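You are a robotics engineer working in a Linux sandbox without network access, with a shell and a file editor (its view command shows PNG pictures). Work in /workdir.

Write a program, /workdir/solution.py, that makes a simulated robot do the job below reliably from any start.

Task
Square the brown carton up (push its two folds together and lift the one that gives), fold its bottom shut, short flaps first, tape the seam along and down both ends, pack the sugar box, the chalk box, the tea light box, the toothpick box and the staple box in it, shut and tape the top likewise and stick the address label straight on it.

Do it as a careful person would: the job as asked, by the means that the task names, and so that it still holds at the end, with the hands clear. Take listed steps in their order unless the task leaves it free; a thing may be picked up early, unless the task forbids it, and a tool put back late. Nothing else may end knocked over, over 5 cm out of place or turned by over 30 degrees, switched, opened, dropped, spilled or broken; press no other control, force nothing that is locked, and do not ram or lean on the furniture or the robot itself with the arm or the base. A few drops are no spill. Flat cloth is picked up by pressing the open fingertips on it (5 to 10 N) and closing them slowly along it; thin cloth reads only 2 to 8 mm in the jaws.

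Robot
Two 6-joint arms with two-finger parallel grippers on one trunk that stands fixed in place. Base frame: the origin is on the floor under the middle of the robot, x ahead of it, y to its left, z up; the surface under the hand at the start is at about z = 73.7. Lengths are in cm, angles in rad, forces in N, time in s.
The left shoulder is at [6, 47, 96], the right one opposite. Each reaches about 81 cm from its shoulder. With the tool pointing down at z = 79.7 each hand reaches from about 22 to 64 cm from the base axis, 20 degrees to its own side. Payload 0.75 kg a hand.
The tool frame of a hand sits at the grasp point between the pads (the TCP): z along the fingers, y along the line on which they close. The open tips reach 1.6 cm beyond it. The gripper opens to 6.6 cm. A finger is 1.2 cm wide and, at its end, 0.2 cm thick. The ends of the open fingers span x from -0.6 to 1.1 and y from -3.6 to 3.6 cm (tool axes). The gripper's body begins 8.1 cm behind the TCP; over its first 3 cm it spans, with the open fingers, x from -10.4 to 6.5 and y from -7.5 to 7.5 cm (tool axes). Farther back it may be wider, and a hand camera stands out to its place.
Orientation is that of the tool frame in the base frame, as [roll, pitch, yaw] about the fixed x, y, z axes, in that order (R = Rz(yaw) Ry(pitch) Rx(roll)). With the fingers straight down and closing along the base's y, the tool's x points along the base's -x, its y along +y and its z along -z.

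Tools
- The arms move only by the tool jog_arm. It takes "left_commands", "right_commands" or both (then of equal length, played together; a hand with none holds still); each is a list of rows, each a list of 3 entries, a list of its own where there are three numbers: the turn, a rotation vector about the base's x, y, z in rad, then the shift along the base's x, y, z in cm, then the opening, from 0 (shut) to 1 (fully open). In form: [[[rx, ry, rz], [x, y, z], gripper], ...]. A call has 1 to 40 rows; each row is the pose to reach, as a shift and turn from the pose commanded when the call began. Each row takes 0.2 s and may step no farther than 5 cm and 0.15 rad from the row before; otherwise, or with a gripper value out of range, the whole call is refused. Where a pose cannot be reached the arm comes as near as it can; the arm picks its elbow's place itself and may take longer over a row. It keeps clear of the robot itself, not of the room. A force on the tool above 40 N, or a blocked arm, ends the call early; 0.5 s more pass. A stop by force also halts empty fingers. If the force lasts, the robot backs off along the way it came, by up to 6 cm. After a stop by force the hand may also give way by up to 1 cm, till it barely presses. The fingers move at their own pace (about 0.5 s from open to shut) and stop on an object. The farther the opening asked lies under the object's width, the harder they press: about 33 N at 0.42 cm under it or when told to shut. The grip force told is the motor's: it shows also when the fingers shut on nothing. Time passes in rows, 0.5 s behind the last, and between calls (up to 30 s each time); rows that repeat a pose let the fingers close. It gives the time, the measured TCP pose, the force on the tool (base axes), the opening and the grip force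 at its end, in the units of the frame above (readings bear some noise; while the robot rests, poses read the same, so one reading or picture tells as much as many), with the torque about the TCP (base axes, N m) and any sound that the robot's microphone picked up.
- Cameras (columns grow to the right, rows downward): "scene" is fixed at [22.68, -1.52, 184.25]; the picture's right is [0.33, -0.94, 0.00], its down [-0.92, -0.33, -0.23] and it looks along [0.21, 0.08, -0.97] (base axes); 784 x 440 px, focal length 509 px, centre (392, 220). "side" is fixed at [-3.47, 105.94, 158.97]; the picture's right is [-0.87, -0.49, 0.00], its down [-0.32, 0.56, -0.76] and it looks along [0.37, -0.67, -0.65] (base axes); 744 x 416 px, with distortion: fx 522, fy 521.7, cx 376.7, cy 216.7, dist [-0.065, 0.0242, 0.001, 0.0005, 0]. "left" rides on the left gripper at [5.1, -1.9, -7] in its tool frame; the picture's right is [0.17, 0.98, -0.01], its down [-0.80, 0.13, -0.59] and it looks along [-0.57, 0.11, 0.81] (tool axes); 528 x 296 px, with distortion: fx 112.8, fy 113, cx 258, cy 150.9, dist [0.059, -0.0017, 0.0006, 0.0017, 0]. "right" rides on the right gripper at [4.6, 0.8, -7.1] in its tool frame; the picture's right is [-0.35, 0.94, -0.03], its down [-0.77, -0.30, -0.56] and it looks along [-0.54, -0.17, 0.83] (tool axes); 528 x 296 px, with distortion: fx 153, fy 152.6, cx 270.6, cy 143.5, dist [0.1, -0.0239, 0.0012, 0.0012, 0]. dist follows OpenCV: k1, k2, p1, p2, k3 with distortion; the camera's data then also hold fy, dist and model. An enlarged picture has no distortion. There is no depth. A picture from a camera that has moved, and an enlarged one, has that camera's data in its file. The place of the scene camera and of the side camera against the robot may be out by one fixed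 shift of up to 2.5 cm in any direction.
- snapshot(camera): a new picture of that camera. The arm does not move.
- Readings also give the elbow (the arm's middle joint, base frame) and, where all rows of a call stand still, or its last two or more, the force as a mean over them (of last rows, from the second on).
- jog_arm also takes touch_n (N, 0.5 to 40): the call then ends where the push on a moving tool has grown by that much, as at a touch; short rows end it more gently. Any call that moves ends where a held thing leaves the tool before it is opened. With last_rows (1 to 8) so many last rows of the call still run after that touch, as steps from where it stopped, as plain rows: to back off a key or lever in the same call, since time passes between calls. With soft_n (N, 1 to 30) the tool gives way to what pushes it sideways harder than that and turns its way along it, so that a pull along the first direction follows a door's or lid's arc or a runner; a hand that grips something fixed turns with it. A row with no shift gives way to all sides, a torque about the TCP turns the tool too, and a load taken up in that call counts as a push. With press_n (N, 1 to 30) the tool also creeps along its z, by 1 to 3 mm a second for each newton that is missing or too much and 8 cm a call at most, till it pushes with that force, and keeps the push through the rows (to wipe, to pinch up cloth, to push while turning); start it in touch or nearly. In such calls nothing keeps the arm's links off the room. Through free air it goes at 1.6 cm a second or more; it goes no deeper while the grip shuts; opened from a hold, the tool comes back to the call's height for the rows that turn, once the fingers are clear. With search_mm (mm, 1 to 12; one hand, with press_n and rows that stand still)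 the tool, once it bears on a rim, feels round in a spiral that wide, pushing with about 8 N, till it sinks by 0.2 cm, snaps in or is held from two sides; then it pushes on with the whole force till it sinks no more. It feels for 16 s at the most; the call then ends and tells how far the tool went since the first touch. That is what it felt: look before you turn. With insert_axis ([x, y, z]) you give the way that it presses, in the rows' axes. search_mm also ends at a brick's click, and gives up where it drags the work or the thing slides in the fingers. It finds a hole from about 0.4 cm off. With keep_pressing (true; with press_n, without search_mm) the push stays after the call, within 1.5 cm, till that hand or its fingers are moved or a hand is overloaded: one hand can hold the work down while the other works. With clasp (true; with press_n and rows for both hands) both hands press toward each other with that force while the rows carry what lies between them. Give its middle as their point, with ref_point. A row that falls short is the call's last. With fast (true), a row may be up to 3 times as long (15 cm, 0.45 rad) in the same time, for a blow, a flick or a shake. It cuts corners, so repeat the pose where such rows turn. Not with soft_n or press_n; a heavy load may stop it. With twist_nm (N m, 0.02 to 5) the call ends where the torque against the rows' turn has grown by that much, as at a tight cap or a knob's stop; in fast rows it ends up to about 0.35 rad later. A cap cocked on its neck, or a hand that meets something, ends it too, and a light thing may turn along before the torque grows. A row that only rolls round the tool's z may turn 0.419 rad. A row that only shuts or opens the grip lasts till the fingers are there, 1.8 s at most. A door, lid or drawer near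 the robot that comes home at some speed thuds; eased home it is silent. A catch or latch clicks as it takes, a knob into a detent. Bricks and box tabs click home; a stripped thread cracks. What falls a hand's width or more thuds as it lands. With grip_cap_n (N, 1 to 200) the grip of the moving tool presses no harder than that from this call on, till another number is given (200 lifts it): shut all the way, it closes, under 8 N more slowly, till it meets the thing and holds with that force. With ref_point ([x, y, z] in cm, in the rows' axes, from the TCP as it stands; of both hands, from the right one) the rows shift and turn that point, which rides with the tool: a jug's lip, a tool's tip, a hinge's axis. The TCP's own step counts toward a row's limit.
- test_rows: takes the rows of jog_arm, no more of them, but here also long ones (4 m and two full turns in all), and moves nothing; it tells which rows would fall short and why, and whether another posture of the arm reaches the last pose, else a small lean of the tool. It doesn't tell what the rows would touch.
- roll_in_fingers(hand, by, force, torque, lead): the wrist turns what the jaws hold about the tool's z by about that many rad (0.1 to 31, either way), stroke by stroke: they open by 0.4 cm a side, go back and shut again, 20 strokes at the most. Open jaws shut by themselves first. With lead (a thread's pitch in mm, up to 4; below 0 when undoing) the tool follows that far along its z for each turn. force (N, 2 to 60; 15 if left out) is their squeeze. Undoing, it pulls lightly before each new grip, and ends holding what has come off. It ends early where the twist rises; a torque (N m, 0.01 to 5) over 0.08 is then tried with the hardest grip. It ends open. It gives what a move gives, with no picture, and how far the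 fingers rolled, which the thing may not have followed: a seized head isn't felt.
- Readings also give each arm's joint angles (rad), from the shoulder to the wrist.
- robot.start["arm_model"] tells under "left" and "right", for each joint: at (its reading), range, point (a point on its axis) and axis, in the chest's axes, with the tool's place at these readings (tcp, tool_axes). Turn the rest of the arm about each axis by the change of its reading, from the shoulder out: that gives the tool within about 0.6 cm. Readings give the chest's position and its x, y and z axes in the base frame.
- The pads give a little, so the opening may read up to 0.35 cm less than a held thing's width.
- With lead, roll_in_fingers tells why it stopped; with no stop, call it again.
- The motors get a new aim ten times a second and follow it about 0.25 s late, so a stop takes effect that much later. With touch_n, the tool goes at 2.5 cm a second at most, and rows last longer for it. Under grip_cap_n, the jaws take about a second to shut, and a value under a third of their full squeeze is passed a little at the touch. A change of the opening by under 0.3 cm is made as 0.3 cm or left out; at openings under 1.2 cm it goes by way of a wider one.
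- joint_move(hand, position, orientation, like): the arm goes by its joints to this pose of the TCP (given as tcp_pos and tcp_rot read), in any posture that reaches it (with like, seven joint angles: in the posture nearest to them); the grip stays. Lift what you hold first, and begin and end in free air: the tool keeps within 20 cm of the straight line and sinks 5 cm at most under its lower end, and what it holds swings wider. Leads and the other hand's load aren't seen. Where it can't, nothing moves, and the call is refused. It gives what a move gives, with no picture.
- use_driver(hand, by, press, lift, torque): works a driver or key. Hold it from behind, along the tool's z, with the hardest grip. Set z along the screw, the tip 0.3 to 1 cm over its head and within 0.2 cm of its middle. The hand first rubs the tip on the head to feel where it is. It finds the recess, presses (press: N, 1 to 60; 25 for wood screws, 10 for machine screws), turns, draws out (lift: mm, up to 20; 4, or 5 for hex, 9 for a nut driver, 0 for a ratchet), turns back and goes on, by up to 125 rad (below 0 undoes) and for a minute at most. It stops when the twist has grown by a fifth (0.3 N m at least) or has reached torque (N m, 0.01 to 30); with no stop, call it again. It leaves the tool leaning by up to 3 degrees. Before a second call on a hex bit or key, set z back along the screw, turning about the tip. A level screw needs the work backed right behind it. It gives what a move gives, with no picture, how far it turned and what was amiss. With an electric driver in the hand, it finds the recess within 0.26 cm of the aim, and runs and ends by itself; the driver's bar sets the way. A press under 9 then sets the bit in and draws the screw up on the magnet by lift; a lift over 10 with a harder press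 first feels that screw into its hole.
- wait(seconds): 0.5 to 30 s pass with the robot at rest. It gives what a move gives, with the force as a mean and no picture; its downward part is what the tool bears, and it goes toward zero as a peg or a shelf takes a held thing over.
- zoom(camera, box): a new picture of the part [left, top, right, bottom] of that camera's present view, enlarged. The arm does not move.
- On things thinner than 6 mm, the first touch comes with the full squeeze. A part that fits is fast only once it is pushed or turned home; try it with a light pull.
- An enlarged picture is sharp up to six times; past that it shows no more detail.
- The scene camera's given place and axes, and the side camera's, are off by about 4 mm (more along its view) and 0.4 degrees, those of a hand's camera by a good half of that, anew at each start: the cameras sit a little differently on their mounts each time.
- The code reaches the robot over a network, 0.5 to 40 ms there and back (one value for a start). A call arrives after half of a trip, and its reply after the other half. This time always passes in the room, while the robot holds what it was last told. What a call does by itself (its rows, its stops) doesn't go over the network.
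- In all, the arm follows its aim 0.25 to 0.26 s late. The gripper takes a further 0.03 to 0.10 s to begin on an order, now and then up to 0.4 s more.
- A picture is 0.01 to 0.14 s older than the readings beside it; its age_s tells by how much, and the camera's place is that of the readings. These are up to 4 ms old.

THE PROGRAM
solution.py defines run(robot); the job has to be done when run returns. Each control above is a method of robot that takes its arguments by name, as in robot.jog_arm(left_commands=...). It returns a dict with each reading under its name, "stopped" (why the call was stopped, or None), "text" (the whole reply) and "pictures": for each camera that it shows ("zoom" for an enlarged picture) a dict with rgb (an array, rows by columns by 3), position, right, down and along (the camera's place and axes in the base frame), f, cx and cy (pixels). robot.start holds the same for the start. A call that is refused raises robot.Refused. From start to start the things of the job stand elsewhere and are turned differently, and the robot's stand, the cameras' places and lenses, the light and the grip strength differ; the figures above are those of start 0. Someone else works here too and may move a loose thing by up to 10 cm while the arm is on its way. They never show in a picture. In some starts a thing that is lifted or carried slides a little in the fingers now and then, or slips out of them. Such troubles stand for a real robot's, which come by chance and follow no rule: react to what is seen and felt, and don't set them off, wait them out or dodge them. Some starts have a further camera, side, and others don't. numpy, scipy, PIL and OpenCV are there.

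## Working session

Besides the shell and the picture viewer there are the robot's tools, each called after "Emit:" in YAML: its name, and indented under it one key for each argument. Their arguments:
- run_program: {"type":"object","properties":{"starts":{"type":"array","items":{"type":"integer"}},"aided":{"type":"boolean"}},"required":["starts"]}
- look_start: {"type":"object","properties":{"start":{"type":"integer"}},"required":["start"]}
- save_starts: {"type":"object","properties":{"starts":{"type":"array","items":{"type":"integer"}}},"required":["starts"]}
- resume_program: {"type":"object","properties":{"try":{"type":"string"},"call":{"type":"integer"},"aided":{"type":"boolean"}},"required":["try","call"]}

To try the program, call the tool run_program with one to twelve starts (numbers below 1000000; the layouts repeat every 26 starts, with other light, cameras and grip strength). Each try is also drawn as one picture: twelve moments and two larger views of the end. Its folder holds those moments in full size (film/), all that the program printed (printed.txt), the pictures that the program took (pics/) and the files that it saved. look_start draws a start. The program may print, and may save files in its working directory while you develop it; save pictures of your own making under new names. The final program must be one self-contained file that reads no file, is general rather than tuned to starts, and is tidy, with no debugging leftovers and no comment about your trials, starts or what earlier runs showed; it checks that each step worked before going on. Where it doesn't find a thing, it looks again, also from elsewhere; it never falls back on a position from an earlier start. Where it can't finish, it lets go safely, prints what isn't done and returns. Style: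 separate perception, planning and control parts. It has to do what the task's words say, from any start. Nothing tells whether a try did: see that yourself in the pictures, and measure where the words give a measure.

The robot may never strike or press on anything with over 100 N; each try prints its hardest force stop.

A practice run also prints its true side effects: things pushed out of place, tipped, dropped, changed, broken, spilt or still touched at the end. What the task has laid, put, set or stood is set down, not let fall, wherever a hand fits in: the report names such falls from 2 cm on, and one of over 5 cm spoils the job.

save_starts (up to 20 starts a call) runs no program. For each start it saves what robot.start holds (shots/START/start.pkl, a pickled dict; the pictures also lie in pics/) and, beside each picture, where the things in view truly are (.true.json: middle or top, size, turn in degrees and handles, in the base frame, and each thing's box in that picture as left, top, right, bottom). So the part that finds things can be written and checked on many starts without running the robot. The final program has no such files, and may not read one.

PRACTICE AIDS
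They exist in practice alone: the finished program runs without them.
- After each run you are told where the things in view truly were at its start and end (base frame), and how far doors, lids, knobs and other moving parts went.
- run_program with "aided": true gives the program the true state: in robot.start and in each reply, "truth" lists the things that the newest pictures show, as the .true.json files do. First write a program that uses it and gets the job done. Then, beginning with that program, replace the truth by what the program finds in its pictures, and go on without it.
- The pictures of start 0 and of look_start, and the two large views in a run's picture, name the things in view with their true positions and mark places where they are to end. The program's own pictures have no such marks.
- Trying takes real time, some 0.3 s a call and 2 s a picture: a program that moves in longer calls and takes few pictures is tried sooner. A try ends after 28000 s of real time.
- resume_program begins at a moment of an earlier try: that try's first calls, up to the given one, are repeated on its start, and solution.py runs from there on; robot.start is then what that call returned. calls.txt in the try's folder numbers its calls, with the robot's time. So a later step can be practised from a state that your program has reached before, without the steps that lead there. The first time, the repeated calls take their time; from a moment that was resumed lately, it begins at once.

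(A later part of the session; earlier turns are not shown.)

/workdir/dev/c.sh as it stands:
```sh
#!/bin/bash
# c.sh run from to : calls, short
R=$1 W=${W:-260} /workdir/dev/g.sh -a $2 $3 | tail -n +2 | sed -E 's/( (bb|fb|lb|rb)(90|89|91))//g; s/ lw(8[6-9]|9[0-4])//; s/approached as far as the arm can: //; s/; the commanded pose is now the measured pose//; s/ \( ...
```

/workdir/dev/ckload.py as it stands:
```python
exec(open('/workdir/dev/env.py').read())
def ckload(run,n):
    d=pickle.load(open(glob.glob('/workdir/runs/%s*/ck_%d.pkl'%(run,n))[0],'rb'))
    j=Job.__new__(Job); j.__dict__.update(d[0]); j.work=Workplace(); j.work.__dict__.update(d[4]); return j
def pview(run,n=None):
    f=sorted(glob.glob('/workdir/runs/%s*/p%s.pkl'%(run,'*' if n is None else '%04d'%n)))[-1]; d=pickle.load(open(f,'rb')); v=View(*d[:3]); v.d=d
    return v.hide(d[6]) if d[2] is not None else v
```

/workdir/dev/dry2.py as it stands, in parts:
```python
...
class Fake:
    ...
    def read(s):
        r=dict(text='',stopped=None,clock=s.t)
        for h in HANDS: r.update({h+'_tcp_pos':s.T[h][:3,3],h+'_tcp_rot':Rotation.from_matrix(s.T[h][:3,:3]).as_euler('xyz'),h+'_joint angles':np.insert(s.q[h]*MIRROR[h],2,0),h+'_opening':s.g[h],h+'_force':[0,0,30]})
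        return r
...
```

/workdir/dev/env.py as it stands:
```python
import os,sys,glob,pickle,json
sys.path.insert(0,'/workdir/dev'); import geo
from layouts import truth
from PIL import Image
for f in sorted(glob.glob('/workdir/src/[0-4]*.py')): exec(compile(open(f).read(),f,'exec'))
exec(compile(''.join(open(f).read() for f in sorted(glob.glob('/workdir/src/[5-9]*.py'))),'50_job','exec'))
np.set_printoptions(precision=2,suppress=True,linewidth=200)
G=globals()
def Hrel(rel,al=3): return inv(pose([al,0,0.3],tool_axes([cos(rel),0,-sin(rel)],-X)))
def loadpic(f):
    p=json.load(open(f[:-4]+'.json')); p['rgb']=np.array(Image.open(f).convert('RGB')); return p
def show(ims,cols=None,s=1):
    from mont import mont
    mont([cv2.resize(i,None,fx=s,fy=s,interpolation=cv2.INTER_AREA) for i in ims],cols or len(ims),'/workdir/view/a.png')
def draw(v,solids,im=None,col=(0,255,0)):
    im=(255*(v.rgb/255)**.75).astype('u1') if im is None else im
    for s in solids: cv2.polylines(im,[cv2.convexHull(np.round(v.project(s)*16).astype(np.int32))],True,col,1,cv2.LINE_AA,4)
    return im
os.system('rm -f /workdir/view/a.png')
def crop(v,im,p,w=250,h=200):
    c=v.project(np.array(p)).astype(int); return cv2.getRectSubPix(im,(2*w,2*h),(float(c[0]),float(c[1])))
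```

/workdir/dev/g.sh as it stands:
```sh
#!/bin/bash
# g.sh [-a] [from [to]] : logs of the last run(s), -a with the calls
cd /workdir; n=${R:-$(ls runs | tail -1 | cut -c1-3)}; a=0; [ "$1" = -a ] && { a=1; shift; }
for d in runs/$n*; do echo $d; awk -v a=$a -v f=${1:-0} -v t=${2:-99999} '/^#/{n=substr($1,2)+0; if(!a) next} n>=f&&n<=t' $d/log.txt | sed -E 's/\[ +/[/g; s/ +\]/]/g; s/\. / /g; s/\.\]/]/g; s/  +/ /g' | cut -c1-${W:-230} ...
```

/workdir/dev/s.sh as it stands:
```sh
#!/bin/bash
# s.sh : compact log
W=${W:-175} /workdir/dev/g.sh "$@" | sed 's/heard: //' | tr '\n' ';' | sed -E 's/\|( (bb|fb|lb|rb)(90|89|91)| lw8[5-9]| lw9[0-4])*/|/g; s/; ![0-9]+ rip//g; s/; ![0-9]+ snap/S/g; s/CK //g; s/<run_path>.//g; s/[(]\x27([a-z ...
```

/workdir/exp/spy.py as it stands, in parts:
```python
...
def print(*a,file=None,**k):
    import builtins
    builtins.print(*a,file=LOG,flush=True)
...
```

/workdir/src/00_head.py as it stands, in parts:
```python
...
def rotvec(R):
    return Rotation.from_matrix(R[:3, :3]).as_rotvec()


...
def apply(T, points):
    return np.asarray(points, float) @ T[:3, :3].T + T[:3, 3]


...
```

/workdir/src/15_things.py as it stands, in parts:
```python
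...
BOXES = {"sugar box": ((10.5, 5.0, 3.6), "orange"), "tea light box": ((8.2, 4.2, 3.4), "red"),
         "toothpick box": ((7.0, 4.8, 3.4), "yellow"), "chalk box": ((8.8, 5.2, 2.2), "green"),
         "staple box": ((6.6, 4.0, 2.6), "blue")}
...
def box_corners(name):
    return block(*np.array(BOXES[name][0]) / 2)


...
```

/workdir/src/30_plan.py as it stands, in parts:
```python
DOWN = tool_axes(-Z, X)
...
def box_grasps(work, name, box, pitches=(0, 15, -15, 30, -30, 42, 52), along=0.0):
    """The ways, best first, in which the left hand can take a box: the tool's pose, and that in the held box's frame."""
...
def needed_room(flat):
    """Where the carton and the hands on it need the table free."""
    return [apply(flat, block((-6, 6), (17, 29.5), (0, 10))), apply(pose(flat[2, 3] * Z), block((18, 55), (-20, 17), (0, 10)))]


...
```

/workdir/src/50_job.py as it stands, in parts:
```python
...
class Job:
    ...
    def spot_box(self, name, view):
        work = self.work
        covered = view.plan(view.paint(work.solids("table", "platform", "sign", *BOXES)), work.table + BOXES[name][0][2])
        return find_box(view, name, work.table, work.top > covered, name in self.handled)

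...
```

Emit:
run_program:
  starts: [26,27,28,29,34,45,47,51]
  aided: true

```text
start 26: the program ran to its end; ended at 1516 s after 682 calls; force stops 0; side effects: none; picture: runs/130_start26/film.png
truly, at the start (base frame, cm): brown carton middle [38.5, 12.1, 74.1], turned -75.0 degrees; sugar box middle [33.9, 26.1, 75.7], turned 23.0 degrees; brown carton inside top [34.2, 10.9, 81.8], turned -75.0 degrees; chalk box middle [33.9, 38.5, 75.0], turned -164.0 degrees; tea light box middle [56.4, 30.6, 75.6], turned -141.0 degrees; toothpick box middle [51.7, 38.8, 75.6], turned 162.0 degrees; staple box middle [33.5, 50.5, 75.2], turned -70.0 degrees; address label middle [51.0, -40.3, 81.4], turned -72.0 degrees; brown carton back bottom flap middle [33.8, -4.7, 75.0], turned to 0.0 degrees (shut 90.0, open 0.0); brown carton back wall middle [42.3, -2.4, 75.0], turned to 178.0 degrees (shut 90.0, open 0.0); brown carton right bottom flap middle [34.9, -7.5, 74.4], turned to -0.0 degrees (shut 90.0, open 0.0); brown carton right wall middle [43.1, -5.4, 74.4], turned to 2.0 degrees (shut 90.0, open 0.0); brown carton front bottom flap middle [29.9, 9.8, 74.1], turned to 0.0 degrees (shut 90.0, open 0.0); brown carton back top flap middle [50.9, -0.1, 75.0], turned to 0.0 degrees (shut 90.0, open 0.0); brown carton left bottom flap middle [29.5, 12.8, 74.7], turned to 0.0 degrees (shut 90.0, open 0.0); brown carton right top flap middle [51.3, -3.1, 74.4], turned to -0.0 degrees (shut 90.0, open 0.0)
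truly, at the end (base frame, cm): brown carton middle [45.2, 10.1, 79.2], turned -34.0 degrees; sugar box middle [40.5, 3.5, 76.1], turned -124.0 degrees; brown carton inside top [41.0, 3.7, 74.7], turned -34.0 degrees; chalk box middle [40.8, 4.2, 79.0], turned 56.0 degrees; tea light box middle [46.1, 0.0, 76.3], turned 63.0 degrees; toothpick box middle [33.3, 7.2, 76.3], turned 56.0 degrees; staple box middle [42.2, 6.0, 81.4], turned -125.0 degrees; address label middle [39.0, 1.2, 84.4], turned 57.0 degrees
truly, parts that move: brown carton back bottom flap turns from 90 (shut) to 0 (open) degrees: 0 at the start, -0.1 to 90.3 on the way, 90 at the end; brown carton back wall turns from 90 (shut) to 0 (open) degrees: 178 at the start, 45 to 178 on the way, 87.7 at the end; brown carton right bottom flap turns from 90 (shut) to 0 (open) degrees: -0 at the start, -13.1 to 129.7 on the way, 89.7 at the end; brown carton right wall turns from 90 (shut) to 0 (open) degrees: 2 at the start, 2 to 135 on the way, 92.3 at the end; brown carton front bottom flap turns from 90 (shut) to 0 (open) degrees: 0 at the start, 0 to 90.3 on the way, 90 at the end; brown carton back top flap turns from 90 (shut) to 0 (open) degrees: 0 at the start, -101.1 to 90.3 on the way, 90.3 at the end; brown carton left bottom flap turns from 90 (shut) to 0 (open) degrees: 0 at the start, -14.8 to 126.4 on the way, 89.7 at the end; brown carton right top flap turns from 90 (shut) to 0 (open) degrees: -0 at the start, -12.9 to 127.1 on the way, 90 at the end

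start 27: the program ran to its end; ended at 1503 s after 667 calls; force stops 0; side effects: none; picture: runs/130_start27/film.png
truly, at the start (base frame, cm): brown carton middle [46.8, 10.4, 74.9], turned -98.0 degrees; sugar box middle [55.5, 43.5, 76.5], turned -50.0 degrees; brown carton inside top [42.4, 11.1, 82.6], turned -98.0 degrees; chalk box middle [62.6, 29.9, 75.8], turned 158.0 degrees; tea light box middle [36.9, 35.6, 76.4], turned -44.0 degrees; toothpick box middle [51.3, 34.5, 76.4], turned -165.0 degrees; staple box middle [38.4, 46.2, 76.0], turned -72.0 degrees; address label middle [38.6, -38.9, 82.2], turned -98.0 degrees; brown carton back bottom flap middle [35.8, -3.1, 75.8], turned to 0.0 degrees (shut 90.0, open 0.0); brown carton back wall middle [44.6, -4.4, 75.8], turned to 178.0 degrees (shut 90.0, open 0.0); brown carton front bottom flap middle [38.0, 11.7, 74.9], turned to 0.0 degrees (shut 90.0, open 0.0); brown carton left bottom flap middle [38.8, 14.6, 75.6], turned to 0.0 degrees (shut 90.0, open 0.0); brown carton left wall middle [47.2, 13.4, 75.6], turned to 2.0 degrees (shut 90.0, open 0.0); brown carton back top flap middle [53.4, -5.7, 75.8], turned to 0.0 degrees (shut 90.0, open 0.0); brown carton front top flap middle [55.6, 9.1, 74.9], turned to 0.0 degrees (shut 90.0, open 0.0); brown carton left top flap middle [55.6, 12.2, 75.6], turned to 0.0 degrees (shut 90.0, open 0.0)
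truly, at the end (base frame, cm): brown carton middle [45.7, 12.9, 80.0], turned -33.0 degrees; sugar box middle [40.7, 6.0, 76.9], turned -123.0 degrees; brown carton inside top [41.5, 6.5, 75.5], turned -33.0 degrees; chalk box middle [40.8, 5.9, 79.8], turned 56.0 degrees; tea light box middle [46.0, 2.0, 77.1], turned -126.0 degrees; toothpick box middle [34.0, 10.3, 77.2], turned 55.0 degrees; staple box middle [42.2, 8.0, 82.2], turned -124.0 degrees; address label middle [40.0, 4.0, 85.2], turned 56.0 degrees
truly, parts that move: brown carton back bottom flap turns from 90 (shut) to 0 (open) degrees: 0 at the start, -0.8 to 90.3 on the way, 90 at the end; brown carton back wall turns from 90 (shut) to 0 (open) degrees: 178 at the start, 45 to 178 on the way, 88.3 at the end; brown carton front bottom flap turns from 90 (shut) to 0 (open) degrees: 0 at the start, 0 to 90.3 on the way, 90 at the end; brown carton left bottom flap turns from 90 (shut) to 0 (open) degrees: 0 at the start, -12.7 to 128.8 on the way, 89.7 at the end; brown carton left wall turns from 90 (shut) to 0 (open) degrees: 2 at the start, 2 to 135 on the way, 91.7 at the end; brown carton back top flap turns from 90 (shut) to 0 (open) degrees: 0 at the start, -96.4 to 90.3 on the way, 90.3 at the end; brown carton front top flap turns from 90 (shut) to 0 (open) degrees: 0 at the start, -5.2 to 90.3 on the way, 90.2 at the end; brown carton left top flap turns from 90 (shut) to 0 (open) degrees: 0 at the start, -13.1 to 130 on the way, 90 at the end

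start 28: the program ran to its end; ended at 1516 s after 675 calls; force stops 0; side effects: none; picture: runs/130_start28/film.png
truly, at the start (base frame, cm): brown carton middle [44.3, 7.9, 73.3], turned -78.0 degrees; sugar box middle [57.4, 22.7, 75.0], turned -29.0 degrees; brown carton inside top [40.0, 6.9, 81.0], turned -78.0 degrees; chalk box middle [67.9, 23.0, 74.3], turned 72.0 degrees; tea light box middle [55.3, 46.7, 74.9], turned 65.0 degrees; toothpick box middle [37.2, 26.1, 74.9], turned -104.0 degrees; staple box middle [46.7, 38.3, 74.5], turned -4.0 degrees; address label middle [43.2, -46.7, 80.7], turned -93.0 degrees; brown carton back bottom flap middle [38.8, -8.7, 74.3], turned to 0.0 degrees (shut 90.0, open 0.0); brown carton front bottom flap middle [35.7, 6.0, 73.3], turned to 0.0 degrees (shut 90.0, open 0.0); brown carton left bottom flap middle [35.4, 9.0, 74.0], turned to 0.0 degrees (shut 90.0, open 0.0); brown carton back wall middle [47.5, -6.8, 74.3], turned to 178.0 degrees (shut 90.0, open 0.0); brown carton left wall middle [43.7, 10.8, 74.0], turned to 2.0 degrees (shut 90.0, open 0.0); brown carton back top flap middle [56.2, -4.9, 74.3], turned to 0.0 degrees (shut 90.0, open 0.0); red tape gun middle [40.2, -26.6, 76.1], turned 31.0 degrees; brown carton front top flap middle [53.0, 9.7, 73.3], turned to 0.0 degrees (shut 90.0, open 0.0)
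truly, at the end (base frame, cm): brown carton middle [44.8, 9.9, 78.4], turned -35.0 degrees; sugar box middle [39.3, 3.0, 75.3], turned -125.0 degrees; brown carton inside top [40.4, 3.6, 73.9], turned -35.0 degrees; chalk box middle [39.7, 2.9, 78.2], turned 55.0 degrees; tea light box middle [46.1, -0.9, 75.6], turned -127.0 degrees; toothpick box middle [34.2, 7.9, 75.6], turned -129.0 degrees; staple box middle [41.1, 4.7, 80.6], turned -124.0 degrees; address label middle [38.4, 1.1, 83.7], turned 55.0 degrees
truly, parts that move: brown carton back bottom flap turns from 90 (shut) to 0 (open) degrees: 0 at the start, -1.5 to 90.3 on the way, 90 at the end; brown carton front bottom flap turns from 90 (shut) to 0 (open) degrees: 0 at the start, 0 to 90.3 on the way, 90 at the end; brown carton left bottom flap turns from 90 (shut) to 0 (open) degrees: 0 at the start, -13.6 to 125.4 on the way, 89.7 at the end; brown carton back wall turns from 90 (shut) to 0 (open) degrees: 178 at the start, 45 to 178 on the way, 89.7 at the end; brown carton left wall turns from 90 (shut) to 0 (open) degrees: 2 at the start, 2 to 135 on the way, 90.3 at the end; brown carton back top flap turns from 90 (shut) to 0 (open) degrees: 0 at the start, -99.3 to 90.3 on the way, 90.3 at the end; brown carton front top flap turns from 90 (shut) to 0 (open) degrees: 0 at the start, -5.1 to 90.3 on the way, 90.2 at the end; brown carton left top flap turns from 90 (shut) to 0 (open) degrees: 0 at the start, -12.9 to 122 on the way, 90 at the end

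start 29: the program ran to its end; ended at 1709 s after 762 calls; force stops 0; side effects: none; picture: runs/130_start29/film.png
truly, at the start (base frame, cm): brown carton middle [39.0, 9.3, 73.9], turned -56.0 degrees; sugar box middle [34.4, 45.6, 75.5], turned -15.0 degrees; brown carton inside top [35.3, 6.8, 81.5], turned -56.0 degrees; chalk box middle [34.4, 27.1, 74.8], turned -79.0 degrees; tea light box middle [50.9, 36.8, 75.4], turned -113.0 degrees; toothpick box middle [47.9, 48.5, 75.4], turned -28.0 degrees; staple box middle [62.4, 36.9, 75.0], turned -117.0 degrees; address label middle [58.9, -36.9, 81.2], turned -78.0 degrees; brown carton back bottom flap middle [40.0, -8.1, 74.8], turned to 0.0 degrees (shut 90.0, open 0.0); brown carton front bottom flap middle [31.6, 4.4, 73.9], turned to 0.0 degrees (shut 90.0, open 0.0); brown carton left bottom flap middle [30.3, 7.1, 74.5], turned to 0.0 degrees (shut 90.0, open 0.0); brown carton back wall middle [47.4, -3.1, 74.8], turned to 178.0 degrees (shut 90.0, open 0.0); brown carton left wall middle [37.3, 11.8, 74.5], turned to 2.0 degrees (shut 90.0, open 0.0); brown carton back top flap middle [54.7, 1.9, 74.8], turned to 0.0 degrees (shut 90.0, open 0.0); brown carton front top flap middle [46.4, 14.3, 73.9], turned to 0.0 degrees (shut 90.0, open 0.0); brown carton left top flap middle [44.3, 16.6, 74.5], turned to 0.0 degrees (shut 90.0, open 0.0)
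truly, at the end (base frame, cm): brown carton middle [47.4, 11.6, 78.9], turned -35.0 degrees; sugar box middle [42.3, 4.8, 75.8], turned -125.0 degrees; brown carton inside top [43.0, 5.3, 74.5], turned -35.0 degrees; chalk box middle [42.5, 5.1, 78.7], turned -125.0 degrees; tea light box middle [48.1, 1.0, 76.1], turned 57.0 degrees; toothpick box middle [36.2, 9.3, 76.1], turned -124.0 degrees; staple box middle [43.7, 6.8, 81.1], turned 58.0 degrees; address label middle [41.2, 2.9, 84.2], turned 55.0 degrees
truly, parts that move: brown carton back bottom flap turns from 90 (shut) to 0 (open) degrees: 0 at the start, -0.4 to 90.3 on the way, 90 at the end; brown carton front bottom flap turns from 90 (shut) to 0 (open) degrees: 0 at the start, 0 to 90.3 on the way, 90 at the end; brown carton left bottom flap turns from 90 (shut) to 0 (open) degrees: 0 at the start, -14.5 to 127.7 on the way, 89.7 at the end; brown carton back wall turns from 90 (shut) to 0 (open) degrees: 178 at the start, 45 to 178 on the way, 87.8 at the end; brown carton left wall turns from 90 (shut) to 0 (open) degrees: 2 at the start, 2 to 135 on the way, 92.2 at the end; brown carton back top flap turns from 90 (shut) to 0 (open) degrees: 0 at the start, -100.4 to 90.3 on the way, 90.1 at the end; brown carton front top flap turns from 90 (shut) to 0 (open) degrees: 0 at the start, -4.6 to 90.3 on the way, 90.2 at the end; brown carton left top flap turns from 90 (shut) to 0 (open) degrees: 0 at the start, -12.6 to 129.7 on the way, 89.9 at the end

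start 34: the program ran to its end; ended at 1666 s after 780 calls; force stops 0; side effects: none; picture: runs/130_start34/film.png
truly, at the start (base frame, cm): brown carton middle [35.6, 12.8, 73.7], turned -95.0 degrees; sugar box middle [36.2, 35.0, 75.4], turned 71.0 degrees; brown carton inside top [31.1, 13.2, 81.4], turned -95.0 degrees; chalk box middle [64.1, 14.6, 74.7], turned -6.0 degrees; tea light box middle [54.4, 24.1, 75.3], turned -22.0 degrees; toothpick box middle [67.4, 27.3, 75.3], turned 80.0 degrees; staple box middle [48.9, 48.4, 74.9], turned 83.0 degrees; address label middle [34.9, -40.8, 81.1], turned -79.0 degrees; brown carton left top flap middle [44.3, 15.2, 74.4], turned to 0.0 degrees (shut 90.0, open 0.0); brown carton back bottom flap middle [25.5, -1.4, 74.7], turned to 0.0 degrees (shut 90.0, open 0.0); brown carton back wall middle [34.4, -2.1, 74.7], turned to 178.0 degrees (shut 90.0, open 0.0); brown carton left wall middle [35.8, 15.8, 74.4], turned to 2.0 degrees (shut 90.0, open 0.0); brown carton front top flap middle [44.4, 12.1, 73.7], turned to 0.0 degrees (shut 90.0, open 0.0); brown carton left bottom flap middle [27.4, 16.5, 74.4], turned to 0.0 degrees (shut 90.0, open 0.0); brown carton back top flap middle [43.3, -2.8, 74.7], turned to 0.0 degrees (shut 90.0, open 0.0); brown carton front bottom flap middle [26.7, 13.5, 73.7], turned to 0.0 degrees (shut 90.0, open 0.0)
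truly, at the end (base frame, cm): brown carton middle [45.2, 10.8, 78.8], turned -36.0 degrees; sugar box middle [39.9, 4.3, 75.7], turned 54.0 degrees; brown carton inside top [40.6, 4.6, 74.3], turned -36.0 degrees; chalk box middle [40.0, 4.6, 78.6], turned -126.0 degrees; tea light box middle [45.3, 0.1, 76.0], turned -131.0 degrees; toothpick box middle [33.2, 8.4, 76.0], turned 55.0 degrees; staple box middle [41.2, 6.5, 81.0], turned -124.0 degrees; address label middle [38.6, 2.3, 84.1], turned 54.0 degrees
truly, parts that move: brown carton left top flap turns from 90 (shut) to 0 (open) degrees: 0 at the start, -13.6 to 127.2 on the way, 90 at the end; brown carton back bottom flap turns from 90 (shut) to 0 (open) degrees: 0 at the start, -1.5 to 90.3 on the way, 90 at the end; brown carton back wall turns from 90 (shut) to 0 (open) degrees: 178 at the start, 45 to 178 on the way, 87.8 at the end; brown carton left wall turns from 90 (shut) to 0 (open) degrees: 2 at the start, 2 to 135 on the way, 92.2 at the end; brown carton front top flap turns from 90 (shut) to 0 (open) degrees: 0 at the start, -4.4 to 90.3 on the way, 90.2 at the end; brown carton left bottom flap turns from 90 (shut) to 0 (open) degrees: 0 at the start, -14.4 to 128.7 on the way, 89.7 at the end; brown carton back top flap turns from 90 (shut) to 0 (open) degrees: 0 at the start, -98.6 to 90.3 on the way, 90.3 at the end; brown carton front bottom flap turns from 90 (shut) to 0 (open) degrees: 0 at the start, -0.8 to 90.3 on the way, 90 at the end

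start 45: the program ran to its end; ended at 1629 s after 697 calls; force stops 0; side effects: none; picture: runs/130_start45/film.png
truly, at the start (base frame, cm): brown carton middle [40.2, 15.2, 74.6], turned -78.0 degrees; sugar box middle [34.7, 46.0, 76.2], turned 119.0 degrees; brown carton inside top [35.8, 14.3, 82.3], turned -78.0 degrees; chalk box middle [47.5, 35.4, 75.5], turned 5.0 degrees; tea light box middle [24.8, 46.2, 76.1], turned -142.0 degrees; toothpick box middle [22.0, 31.8, 76.1], turned -83.0 degrees; staple box middle [36.3, 29.1, 75.7], turned -114.0 degrees; address label middle [49.9, -34.1, 81.9], turned -86.0 degrees; brown carton back bottom flap middle [34.7, -1.3, 75.5], turned to 0.0 degrees (shut 90.0, open 0.0); brown carton back wall middle [43.4, 0.6, 75.5], turned to 178.0 degrees (shut 90.0, open 0.0); brown carton front bottom flap middle [31.5, 13.3, 74.6], turned to 0.0 degrees (shut 90.0, open 0.0); brown carton left bottom flap middle [31.2, 16.3, 75.2], turned to 0.0 degrees (shut 90.0, open 0.0); brown carton back top flap middle [52.0, 2.4, 75.5], turned to 0.0 degrees (shut 90.0, open 0.0); brown carton left wall middle [39.5, 18.1, 75.2], turned to 2.0 degrees (shut 90.0, open 0.0); red tape gun middle [49.5, -16.0, 77.3], turned -9.0 degrees; brown carton front top flap middle [48.9, 17.1, 74.6], turned to 0.0 degrees (shut 90.0, open 0.0)
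truly, at the end (base frame, cm): brown carton middle [46.2, 10.8, 79.7], turned -40.0 degrees; sugar box middle [40.5, 5.2, 76.6], turned 49.0 degrees; brown carton inside top [41.2, 4.9, 75.2], turned -40.0 degrees; chalk box middle [40.6, 5.0, 79.5], turned -130.0 degrees; tea light box middle [45.2, 0.6, 76.8], turned 49.0 degrees; toothpick box middle [34.5, 9.8, 76.8], turned -130.0 degrees; staple box middle [42.5, 7.0, 81.9], turned -129.0 degrees; address label middle [39.0, 2.7, 84.9], turned 50.0 degrees
truly, parts that move: brown carton back bottom flap turns from 90 (shut) to 0 (open) degrees: 0 at the start, -1.5 to 90.3 on the way, 90 at the end; brown carton back wall turns from 90 (shut) to 0 (open) degrees: 178 at the start, 45 to 178 on the way, 87.7 at the end; brown carton front bottom flap turns from 90 (shut) to 0 (open) degrees: 0 at the start, -0.4 to 90.3 on the way, 90 at the end; brown carton left bottom flap turns from 90 (shut) to 0 (open) degrees: 0 at the start, -14.5 to 126.3 on the way, 89.7 at the end; brown carton back top flap turns from 90 (shut) to 0 (open) degrees: 0 at the start, -98.6 to 90.3 on the way, 90.3 at the end; brown carton left wall turns from 90 (shut) to 0 (open) degrees: 2 at the start, 2 to 135 on the way, 92.3 at the end; brown carton front top flap turns from 90 (shut) to 0 (open) degrees: 0 at the start, -5.1 to 90.3 on the way, 90.2 at the end; brown carton left top flap turns from 90 (shut) to 0 (open) degrees: 0 at the start, -13.5 to 126.7 on the way, 90 at the end

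start 47: the program ran to its end; ended at 541 s after 363 calls; force stops 0; side effects: none; picture: runs/130_start47/film.png
truly, at the start (base frame, cm): brown carton middle [49.1, -12.5, 73.2], turned -111.0 degrees; sugar box middle [49.1, 11.1, 74.8], turned 82.0 degrees; brown carton inside top [45.0, -10.9, 80.9], turned -111.0 degrees; chalk box middle [58.6, 3.4, 74.1], turned -129.0 degrees; tea light box middle [44.2, 25.7, 74.7], turned 10.0 degrees; toothpick box middle [32.6, -6.5, 74.7], turned 31.0 degrees; staple box middle [53.4, 20.5, 74.3], turned -2.0 degrees; address label middle [36.5, -62.9, 80.6], turned -123.0 degrees; brown carton back wall middle [43.7, -26.5, 74.1], turned to 178.0 degrees (shut 90.0, open 0.0); brown carton back bottom flap middle [35.4, -23.3, 74.1], turned to 0.0 degrees (shut 90.0, open 0.0); brown carton back top flap middle [51.9, -29.7, 74.1], turned to 0.0 degrees (shut 90.0, open 0.0); red tape gun middle [38.6, -46.0, 75.9], turned 31.0 degrees; brown carton left bottom flap middle [42.3, -6.6, 73.9], turned to 0.0 degrees (shut 90.0, open 0.0); brown carton front bottom flap middle [40.8, -9.3, 73.2], turned to 0.0 degrees (shut 90.0, open 0.0); brown carton left wall middle [50.2, -9.7, 73.9], turned to 2.0 degrees (shut 90.0, open 0.0); brown carton front top flap middle [57.4, -15.7, 73.2], turned to 0.0 degrees (shut 90.0, open 0.0)
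truly, at the end (base frame, cm): brown carton middle [49.1, -12.5, 73.2], turned -111.0 degrees; sugar box middle [55.7, 32.6, 74.8], turned 164.0 degrees; brown carton inside top [45.0, -10.9, 80.9], turned -111.0 degrees; chalk box middle [52.7, 8.3, 74.1], turned -129.0 degrees; tea light box middle [44.2, 25.7, 74.7], turned 10.0 degrees; toothpick box middle [37.4, 34.1, 74.7], turned 98.0 degrees; staple box middle [53.4, 20.5, 74.3], turned -2.0 degrees; address label middle [36.5, -62.9, 80.6], turned -123.0 degrees; label feeder middle [38.7, -64.3, 76.8], turned -123.0 degrees
truly, parts that move: brown carton back wall turns from 90 (shut) to 0 (open) degrees: 178 at the start, 178 to 178 on the way, 178 at the end; brown carton back bottom flap turns from 90 (shut) to 0 (open) degrees: 0 at the start, 0 to 0 on the way, 0 at the end; brown carton back top flap turns from 90 (shut) to 0 (open) degrees: 0 at the start, 0 to 0 on the way, 0 at the end; brown carton left bottom flap turns from 90 (shut) to 0 (open) degrees: 0 at the start, 0 to 0 on the way, 0 at the end; brown carton front bottom flap turns from 90 (shut) to 0 (open) degrees: 0 at the start, 0 to 0 on the way, 0 at the end; brown carton left wall turns from 90 (shut) to 0 (open) degrees: 2 at the start, 2 to 2 on the way, 2 at the end; brown carton front top flap turns from 90 (shut) to 0 (open) degrees: 0 at the start, 0 to 0 on the way, 0 at the end; brown carton left top flap turns from 90 (shut) to 0 (open) degrees: 0 at the start, 0 to 0 on the way, 0 at the end

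start 51: the program ran to its end; ended at 1541 s after 706 calls; force stops 0; side effects: none; picture: runs/130_start51/film.png
truly, at the start (base frame, cm): brown carton middle [38.2, 11.3, 73.8], turned -86.0 degrees; sugar box middle [29.0, 32.9, 75.4], turned 89.0 degrees; brown carton inside top [33.7, 11.0, 81.5], turned -86.0 degrees; chalk box middle [41.4, 45.3, 74.7], turned -132.0 degrees; tea light box middle [42.6, 28.1, 75.3], turned -57.0 degrees; toothpick box middle [51.9, 40.7, 75.3], turned 73.0 degrees; staple box middle [55.2, 30.1, 74.9], turned -160.0 degrees; address label middle [55.3, -39.2, 81.1], turned -81.0 degrees; brown carton back wall middle [39.1, -3.7, 74.7], turned to 178.0 degrees (shut 90.0, open 0.0); brown carton back bottom flap middle [30.2, -4.2, 74.7], turned to 0.0 degrees (shut 90.0, open 0.0); brown carton back top flap middle [48.0, -3.1, 74.7], turned to 0.0 degrees (shut 90.0, open 0.0); brown carton front bottom flap middle [29.3, 10.7, 73.8], turned to 0.0 degrees (shut 90.0, open 0.0); brown carton left wall middle [38.0, 14.3, 74.4], turned to 2.0 degrees (shut 90.0, open 0.0); brown carton left bottom flap middle [29.5, 13.8, 74.4], turned to 0.0 degrees (shut 90.0, open 0.0); brown carton front top flap middle [47.0, 11.8, 73.8], turned to 0.0 degrees (shut 90.0, open 0.0); red tape gun middle [41.7, -22.8, 76.5], turned 7.0 degrees
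truly, at the end (base frame, cm): brown carton middle [46.0, 11.4, 78.8], turned -35.0 degrees; sugar box middle [41.0, 4.5, 75.8], turned 56.0 degrees; brown carton inside top [41.6, 5.1, 74.4], turned -35.0 degrees; chalk box middle [41.2, 5.0, 78.7], turned 56.0 degrees; tea light box middle [45.8, 1.0, 76.0], turned -127.0 degrees; toothpick box middle [34.5, 9.4, 76.0], turned -125.0 degrees; staple box middle [42.0, 6.1, 81.1], turned 56.0 degrees; address label middle [39.7, 2.6, 84.1], turned 57.0 degrees
truly, parts that move: brown carton back wall turns from 90 (shut) to 0 (open) degrees: 178 at the start, 45 to 178 on the way, 87.9 at the end; brown carton back bottom flap turns from 90 (shut) to 0 (open) degrees: 0 at the start, -0.8 to 90.3 on the way, 90 at the end; brown carton back top flap turns from 90 (shut) to 0 (open) degrees: 0 at the start, -96.8 to 90.3 on the way, 90.3 at the end; brown carton front bottom flap turns from 90 (shut) to 0 (open) degrees: 0 at the start, -0.5 to 90.3 on the way, 90 at the end; brown carton left wall turns from 90 (shut) to 0 (open) degrees: 2 at the start, 2 to 135 on the way, 92.1 at the end; brown carton left bottom flap turns from 90 (shut) to 0 (open) degrees: 0 at the start, -14.1 to 127.6 on the way, 89.7 at the end; brown carton front top flap turns from 90 (shut) to 0 (open) degrees: 0 at the start, -4.9 to 90.3 on the way, 90.2 at the end; brown carton left top flap turns from 90 (shut) to 0 (open) degrees: 0 at the start, -13.3 to 124.2 on the way, 90 at the end
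```

```bash
cd /workdir && dev/s.sh; cat runs/130_start47/printed.txt | tail -8 | cut -c1-200
```

```text
runs/130_start26;calibrate 69;w 36.3;w 35.1;square_up 114;[66 85 39 85] ;shut_bottom 173;r-RR; held#206 [3.8 0 -0.5] rel105 G[4.9 0.5 -0.6] rel105 tw-0 ca-0;--rRRR;--rRRR; held#240 [4 0 -0.3] rel106 G[5.3 -0.1 -0.4] rel106 tw0 ca-0;r-RRS;tape_bottom 261;fill 431;shut_top 481;-rR_; held#514 [4 0 -0.9] rel102 G[4.8 0.4 -0.9] rel102 tw-1 ca-0;--rRRR;-rRRR;r-RRS;tape_top 579;stick_label 634;return_gun 667;label [-3.3 0.3 5.3] 1.0 [84.4, 84.5]
runs/130_start27;calibrate 65;w 36.1;w 34.9;square_up 129;shut_bottom 188;-rRRS;-rRRR;r-RRR;r-RRS;tape_bottom 271;MOVED#405 chalk box [54.4 30.9 75.8] [55.5 37.5 75.8];MOVED#406 chalk box [55.5 37.5 75.8] [55.9 39.7 75.8];fill 438;shut_top 488;r-_R;-rRRR;-rRRR;r-R_S;tape_top 582;stick_label 634;return_gun 654;label [-3.1 -0 4.7] -1.0 [85.2, 85.3]
runs/130_start28;calibrate 65;w 36.0;w 35.1;square_up 128;shut_bottom 187;-rRR;rRRR;---RRR; held#252 [3.6 0 -0.3] rel100 G[5.9 0.2 -0.7] rel100 tw0 ca-0;-rRRS;tape_bottom 272;MOVED#398 chalk box [67.9 23 74.3] [60.7 25.4 74.3];fill 446;shut_top 495;-rRR;r-RRR;r-RRR;r-RRS;tape_top 590;stick_label 646;return_gun 662;label [-3.5 0.9 5] 0.0 [83.6, 83.7]
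runs/130_start29;calibrate 65;w 36.0;w 36.1;w 36.0;again: the fold did not give.;w 36.0;w 36.1;w 36.0;again: the fold did not give.;w 36.0;w 36.1;w 36.0;again: the fold did not give.;w 36.0;w 35.1;square_up 225;shut_bottom 284; held#308 [4.1 0 -0.6] rel107 G[5 -0.4 -1] rel106 tw-0 ca-0;r-RR; held#316 [5 0 -0.4] rel108 G[4 -0.8 -0.6] rel108 tw-1 ca-1;rRRR;rRRR;r-RRS;tape_bottom 367;fill 518;shut_top 568; held#602 [4.7 0 -0.5] rel108 G[5.4 -0.5 -1] rel108 tw-0 ca-0;r-R_; held#610 [4.9 0 -0.3] rel105 G[4.3 -0.8 -0.4] rel106 tw-1 ca2;r-RRR;-rRRR;r-RRS;tape_top 676;stick_label 729;return_gun 749;label [-3.2 -1.1 5.1] 0.0 [84.2, 84.2]
runs/130_start34;calibrate 69;w 35.9;w 34.7; fit#114 [0.6 -3.7] 2 [2] | ;square_up 114;shut_bottom 173;-rRR;rRRR;rRRR;r-RRS;tape_bottom 257;again: the toothpick box is not between the fingers.;again: the toothpick box is not between the fingers.;again: the toothpick box is not between the fingers.;MOVED#372 toothpick box [69.4 26.4 75.3] [61.4 27.8 75.3];fill 525;shut_top 583;r-_R;-rRRR;r-RRR;r-RRS;tape_top 683;stick_label 739;return_gun 765;label [-2.9 0.1 5.4] 0.0 [84.0, 84.1]
runs/130_start45;calibrate 66;MOVED#77 chalk box [47.5 35.4 75.5] [37.9 35.1 75.5];w 36.0;w 34.8; fit#109 [0.2 -4] 1 [2] | ;square_up 109;shut_bottom 168; held#207 [4.5 0 -0.7] rel106 G[5.3 -0.4 -0.9] rel106 tw-0 ca0;r-RR;-rRRR;r-RRR;r-RRS;tape_bottom 267;fill 435;shut_top 485; held#518 [5.6 0 -0.7] rel104 G[5.1 -0.5 -0.9] rel104 tw-0 ca1;r_R; held#525 [5.6 0 -0.7] rel104 G[4.2 -0.6 -0.7] rel105 tw-1 ca-1;rRRR;---RRR;r-RRS;tape_top 590;stick_label 642;return_gun 684;label [-3.4 -0.8 5.1] 0.0 [84.9, 84.9]
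runs/130_start47;calibrate 68;MOVED#95 chalk box [58.6 3.4 74.1] [52.7 8.3 74.1];again: there is no free place for the chalk box.;again: there is no free place for the chalk box.;again: there is no free place for the chalk box.;again: there is no free place for the chalk box.;again: there is no free place for the chalk box.;again: there is no free place for the chalk box.;again: there is no free place for the chalk box.;again: there is no free place for the chalk box.;again: there is no free place for the chalk box.;again: there is no free place for the chalk box.;again: there is no free place for the chalk box.;again: there is no free place for the chalk box.;again: there is no free place for the chalk box.;again: there is no free place for the chalk box.;again: there is no free place for the chalk box.;again: there is no free place for the chalk box.;again: there is no free place for the chalk box.;again: there is no free place for the chalk box.;again: there is no free place for the chalk box.;again: there is no free place for the chalk box.;again: there is no free place for the chalk box.;again: there is no free place for the chalk box.;again: there is no free place for the chalk box.;again: there is no free place for the chalk box.;again: there is no free place for the chalk box.;again: there is no free place for the chalk box.;again: there is no free place for the chalk box.;again: there is no free place for the chalk box.;again: there is no free place for the chalk box.;FAIL [steps square_up persist attempt open_carton touch_folds persist] Halt: there is no
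runs/130_start51;calibrate 70;w 35.9;w 34.7; fit#148 [0.5 -4.8] 1 [2] | ;square_up 148;shut_bottom 207;r-_R; held#239 [5.6 0 -0.1] rel109 G[4.8 -0.2 0.4] rel108 tw1 ca-0;----_RR, rip;---RRR;r-RRS;tape_bottom 298;fill 462;shut_top 512;r-RR; held#545 [5.6 0 -0.2] rel106 G[4.7 -0.2 0.3] rel105 tw-0 ca-0;rRRR;----RRR;r-RRS;tape_top 613;stick_label 670;return_gun 691;label [-2.6 -0.2 5] 2.0 [84.1, 84.1];
```

```bash
cd /workdir && sed -i 's#| sed .s/heard: //. |#| sed "s/heard: //" | uniq |#' dev/s.sh && cat > /tmp/t1.py <<'E'
exec(open('/workdir/dev/ckload.py').read())
np.set_printoptions(precision=1,suppress=True)
j=ckload('130_start47',68); w=j.work
v=pview('130_start47'); j.overview=v
w.boxes={n:j.spot_box(n,v) for n in BOXES}
room=needed_room(j.flat)
g=list(box_grasps(w,'chalk box',w.boxes['chalk box']))
print(len(g),[np.degrees(rotvec(h[:3,:3]@DOWN.T)).round() for _,h in g[:6]])
im=draw(v,room+[apply(T,box_corners(n)) for n,T in w.boxes.items()]+w.sign); show([cv2.resize(im,None,fx=.8,fy=.8)])
pickle.dump((w.__dict__,j.flat),open('/tmp/w47.pkl','wb'))
E
python3 /tmp/t1.py; dev/c.sh 130_start29 95 135 | cut -c1-135 | head -45
```

```text
12 [array([0., 0., 0.]), array([0., 0., 0.]), array([  0., -15.,   0.]), array([  0., -15.,   0.]), array([ 0., 15.,  0.]), array([ 0., 15.,  0.])]
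#95 l [29 17.6 73.9] e [-.2 0 0] F [-2 2 1] o .0 r [48.7 -10.6 74.8] e [-.3 .2 .1] F [-2 -1 3] o 6.6 | lw2 C[39 9.3 73.9] -56 0
#96 l [29.1 17.5 73.8] e [-.2 -.1 .2] F [-9 11 17] o .0 r [48.7 -10.7 74.8] e [-.2 .1 .4] F [-6 -4 7] o 6.6 | lw2 C[39 9.3 73.9] -56 0
#97 r [48.8 -10.7 74.8] e [-.2 .2 .7] F [-12 -9 14] o 6.5 | lw2 C[39 9.3 73.9] -56 0
#98 l [29.1 17.5 73.9] e [-.2 -.1 .1] F [-1 1 2] o .0 r [48.8 -10.6 74.9] e [-.2 .2 .5] F [-3 -2 9] o 6.5 | lw2 C[39 9.3 73.9] -56 0
#99 l [29.1 17.5 73.9] e [-.2 -.1 0] F [1 -1 -2] o .0 r [48.7 -10.7 74.9] e [-.2 .2 .2] F [-2 0 2] o 6.6 | lw2 C[39 9.3 73.9] -56 0
#100 l [29.2 17.5 74] e [-.1 -.1 0] F [3 -1 -4] o .0 r [48.8 -10.8 75] e [-.2 .1 0] F [5 4 -3] o 6.6 | lw2 C[39 9.3 73.9] -56 0
#101 r [48.8 -10.7 75.4] e [-.2 .1 .1] F [6 5 -3] o 6.6 | lw2 C[39 9.3 73.9] -56 0
#102 r [48.8 -10.7 75.6] e [-.2 .1 .1] F [6 5 -4] o 6.6 | lw2 C[39 9.3 73.9] -56 0
#103 l [30 16.7 73.9] e [-.2 .4 -.2] F [-5 6 3] o .0 r [48.4 -10.4 75.5] e [.5 -.8 0] F [0 -3 -1] o 6.6 | lw2 C[39.2 9 73.9] -56 0
#104 l [30 16.6 73.9] e [0 -0 0] F [0 1 3] o .0 r [48.4 -10.5 75.4] e [0 -.1 -.1] F [9 0 -2] o 6.6 | lw2 C[39.2 9 73.9] -57 0
w 36.0
#105 l [30 16.7 73.9] e [0 0 0] F [-6 11 2] o .0 r [48.2 -10.4 76.2] e [-.2 0 -.1] F [16 -7 -3] o 6.6 | lw2 C[39.1 9.1 74.1] -57 1
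#106 l [30 16.8 73.9] e [0 .1 0] F [-6 9 4] o .0 r [48.2 -10.2 77.9] e [0 -0 -.2] F [8 -11 -3] o 6.6 | lw4 C[39.1 9.2 74.4] -57 3
#107 l [30 16.8 73.9] e [0 .1 0] F [-6 10 3] o .0 r [48.2 -9.9 80.8] e [.4 -.3 .2] F [8 -11 -2] o 6.6 | lw4 C[39.1 9.3 75.3] -56 8
#108 l [29.9 16.8 73.8] e [-.1 .1 0] F [-2 3 3] o .0 r [48 -9.5 82.7] e [.8 -.8 .3] F [4 -7 -2] o 6.6 | lw4 C[39.1 9.3 75.9] -56 11
w 36.1
#109 l [29.9 16.8 73.9] e [-.1 .1 0] F [-2 2 4] o .0 r [48.2 -10.4 76.2] e [-.1 0 -.1] F [1 -4 2] o 6.6 | lw4 C[39.1 9.1 74] -57 0
w 36.0
Trying again: the fold did not give.
#110 l [29.9 16.9 73.8] e [-.1 .1 0] F [0 -1 0] o .0 r [48.1 -10.5 76] e [-.1 -.1 -.2] F [-7 -5 1] o 6.6 | lw3 C[39.1 9.1 73.9] -57 0
#111 l [30.2 16.4 74.3] e [.2 -.4 .4] F [2 -4 5] o 1.8 | lw2 C[39.7 8.5 73.9] -57 0
#112 l [29.3 19.2 80] e [-.1 0 -.2] F [-1 0 -2] o 2.0 | lw2 C[39.7 8.5 73.9] -57 0
#113 r [48.1 -10.4 76] e [-.1 0 -.2] F [-5 -4 1] o 6.6 | lw2 C[39.7 8.5 73.9] -57 0
#114 r [49.1 -11.5 83.3] e [.2 -.1 .2] F [0 1 -4] o 6.6 | lw2 C[39.7 8.5 73.9] -57 0
#115 l [9.9 76.1 106] e [-.1 .1 0] F [1 1 -3] o 2.0 r [10 -75.9 105.9] e [0 .1 -.1] F [0 -4 1] o 6.6 | C[39.7 8.5 73.9] -57 0
#120 l [30.1 17.1 80.7] e [-.1 .1 .1] F [1 0 2] o .0 r [49 -11.6 81.6] e [-.1 .3 .1] F [-6 -6 0] o 6.6 | lw2 C[39.7 8.5 73.9] -57 0
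#122 l [30 17.3 74.3] e [-.3 .2 0] F [-1 2 2] o .0 r [49 -11.7 75.3] e [-.1 .2 .2] F [0 0 1] o 6.6 | lw2 C[39.7 8.5 73.9] -57 0
#123 l [30 17.2 74] e [-.2 .2 .1] F [-2 2 2] o .0 r [49 -11.8 74.9] e [-.1 .2 .1] F [-1 0 2] o 6.6 | lw2 C[39.7 8.5 73.9] -57 0
#124 l [30.1 17.1 73.8] e [-.1 .1 .2] F [-6 7 12] o .0 r [49.1 -11.8 74.8] e [-.1 .1 .4] F [-3 -2 10] o 6.6 | lw2 C[39.7 8.5 73.9] -57 
#125 l [30 17.1 73.8] e [-.2 .1 0] F [0 0 -1] o .0 r [49 -11.8 74.8] e [-.1 .1 .1] F [0 0 3] o 6.6 | lw2 C[39.7 8.5 73.9] -57 0
#126 l [30 17.1 73.9] e [-.2 .1 -.1] F [2 -1 -2] o .0 r [48.9 -11.9 74.9] e [-.3 .1 -.2] F [6 6 -2] o 6.6 | lw2 C[39.7 8.5 73.9] -57 0
#127 r [48.9 -11.9 75.3] e [-.3 0 -0] F [4 2 -4] o 6.6 | lw2 C[39.7 8.5 73.9] -57 0
#128 r [48.9 -11.9 75.6] e [-.2 0 0] F [4 2 -4] o 6.6 | lw2 C[39.7 8.5 73.9] -57 0
#129 l [30.9 16.2 73.9] e [-.2 .5 -.1] F [-4 6 4] o .0 r [48.7 -11.4 75.8] e [.6 -.7 .1] F [0 -2 0] o 6.6 | lw2 C[39.9 8.3 73.9] -57 0
#130 l [30.9 16.2 73.8] e [0 0 -.1] F [1 0 0] o .0 r [48.7 -11.4 75.8] e [0 0 0] F [0 -5 -1] o 6.6 | lw2 C[39.9 8.3 73.9] -57 0
w 36.0
#131 l [30.8 16.2 73.8] e [-.1 .1 0] F [-5 9 1] o .0 r [48.7 -11.1 76.8] e [0 .3 .3] F [10 -8 -3] o 6.6 | lw2 C[39.9 8.5 74.2] -57 2
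#132 l [30.8 16.2 73.8] e [-.1 0 -0] F [-5 10 1] o .0 r [48.6 -11.1 78.4] e [.1 0 0] F [8 -12 -2] o 6.6 | lw2 C[39.9 8.5 74.6] -57 4
#133 l [30.8 16.2 73.8] e [-.1 .1 0] F [-4 8 1] o .0 r [48.5 -10.8 81.1] e [.4 -.3 .2] F [8 -10 -2] o 6.6 | lw2 C[39.8 8.6 75.4] -57 8
#134 l [30.7 16.2 73.8] e [-.2 .1 0] F [-2 2 1] o .0 r [48.3 -10.4 83] e [.7 -.7 .3] F [5 -5 -2] o 6.6 | lw2 C[39.8 8.7 76] -57 12
w 36.1
#135 l [30.7 16.4 73.9] e [-.2 .2 0] F [-2 3 1] o .0 r [48.3 -11.3 76.6] e [-.4 .1 0] F [2 -3 1] o 6.6 | lw2 C[39.7 8.5 74.1] -58 1
w 36.0
Trying again: the fold did not give.
```

View /workdir/view/a.png

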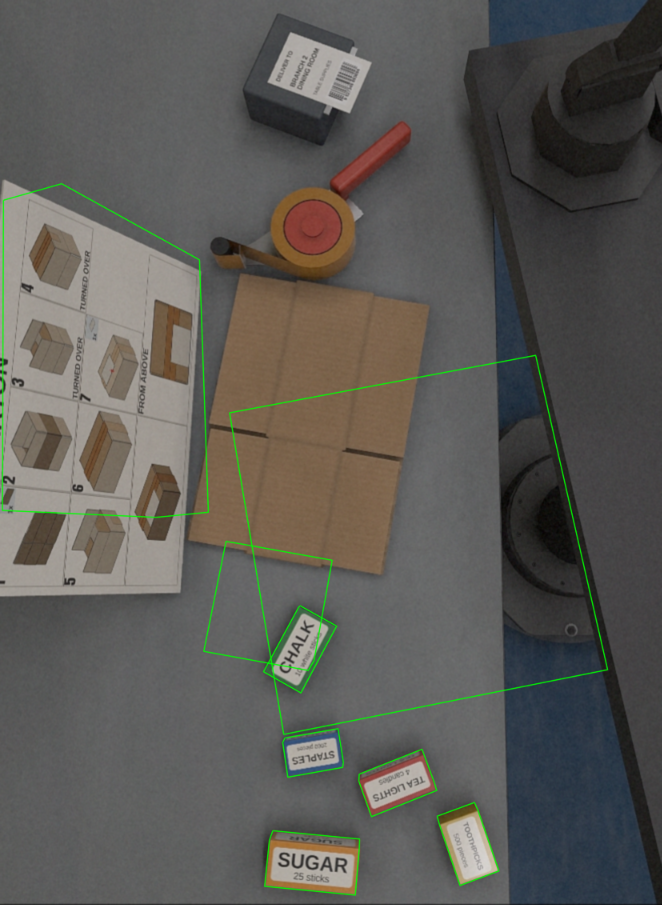

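```bash
cd /workdir; dev/c.sh 130_start29 170 215 | grep -A7 "^w 36.0" | tail -9 | cut -c1-140;  dev/c.sh 130_start34 320 372 | grep -B4 "Trying" | cut -c1-150
```

```text
w 36.0
#202 l [32.4 13.7 73.9] e [0 0 0] F [-3 6 3] o .0 r [50.4 -13.4 77.2] e [.1 .3 .4] F [7 -10 -2] o 6.6 | lw8 C[41.5 6 73.9] -57 0
#203 l [32.4 13.8 73.9] e [0 .1 0] F [-4 8 4] o .0 r [50.2 -13.2 78.8] e [0 .3 .2] F [8 -10 -2] o 6.6 | lw14 C[41.5 6 73.9] -57 0
#204 l [32.4 13.8 73.9] e [0 .1 0] F [-3 8 2] o .0 r [49.7 -12.5 81.3] e [0 .3 .2] F [7 -10 0] o 6.6 | lw24 C[41.5 6 73.9] -57 0
#205 l [32.3 13.8 73.8] e [-.1 .1 -.1] F [1 -1 3] o .0 r [49.3 -12 82.9] e [0 .1 0] F [3 -3 -2] o 6.6 | lw29 C[41.5 6 74] -57 1
w 35.1
#206 l [32.7 13 73.9] e [-.3 .4 -.2] F [-4 6 4] o .0 r [49 -11.5 85.4] e [-.2 .4 .1] F [3 -4 -2] o 6.6 | lw39 C[41.9 5.2 74.1] -57 1
#207 l [34 11.2 74.1] e [0 .1 0] F [-3 6 2] o .0 r [48.5 -10.7 88.5] e [-.2 .5 .2] F [6 1 -2] o 6.6 | lw58 C[43.1 3.3 74.1] -57 1
#328 l [65.1 27.2 80.7] e [.2 -.1 .1] F [-9 4 1] o 6.6 | C[42.6 5.4 78.8] -41 90
#330 l [66.9 27.1 76] e [.2 .3 .2] F [-8 3 2] o 6.6 | C[42.6 5.4 78.8] -41 90
#331 l [67.1 27 75] e [.1 .2 0] F [-8 2 2] o 6.6 | C[42.6 5.4 78.8] -41 90
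#332 l [67.3 27 75.1] e [.3 .2 .1] F [-1 1 1] o 5.2 | C[42.6 5.4 78.8] -41 90
Trying again: the toothpick box is not between the fingers.
--
#351 l [65.1 27.1 80] e [-.1 .1 -.4] F [4 -2 -2] o 6.6 | C[42.6 5.4 78.8] -41 90
#353 l [66.3 26.7 76.8] e [-.2 .1 .6] F [-10 4 1] o 6.6 | C[42.6 5.4 78.8] -41 90
#354 l [66.6 26.6 75.9] e [-.1 .1 .6] F [-10 3 2] o 6.6 | C[42.6 5.4 78.8] -41 90
#355 l [67.1 26.5 76.4] e [.4 -.1 1.1] F [4 -2 4] o .0 | C[42.6 5.4 78.8] -41 90
Trying again: the toothpick box is not between the fingers.
```

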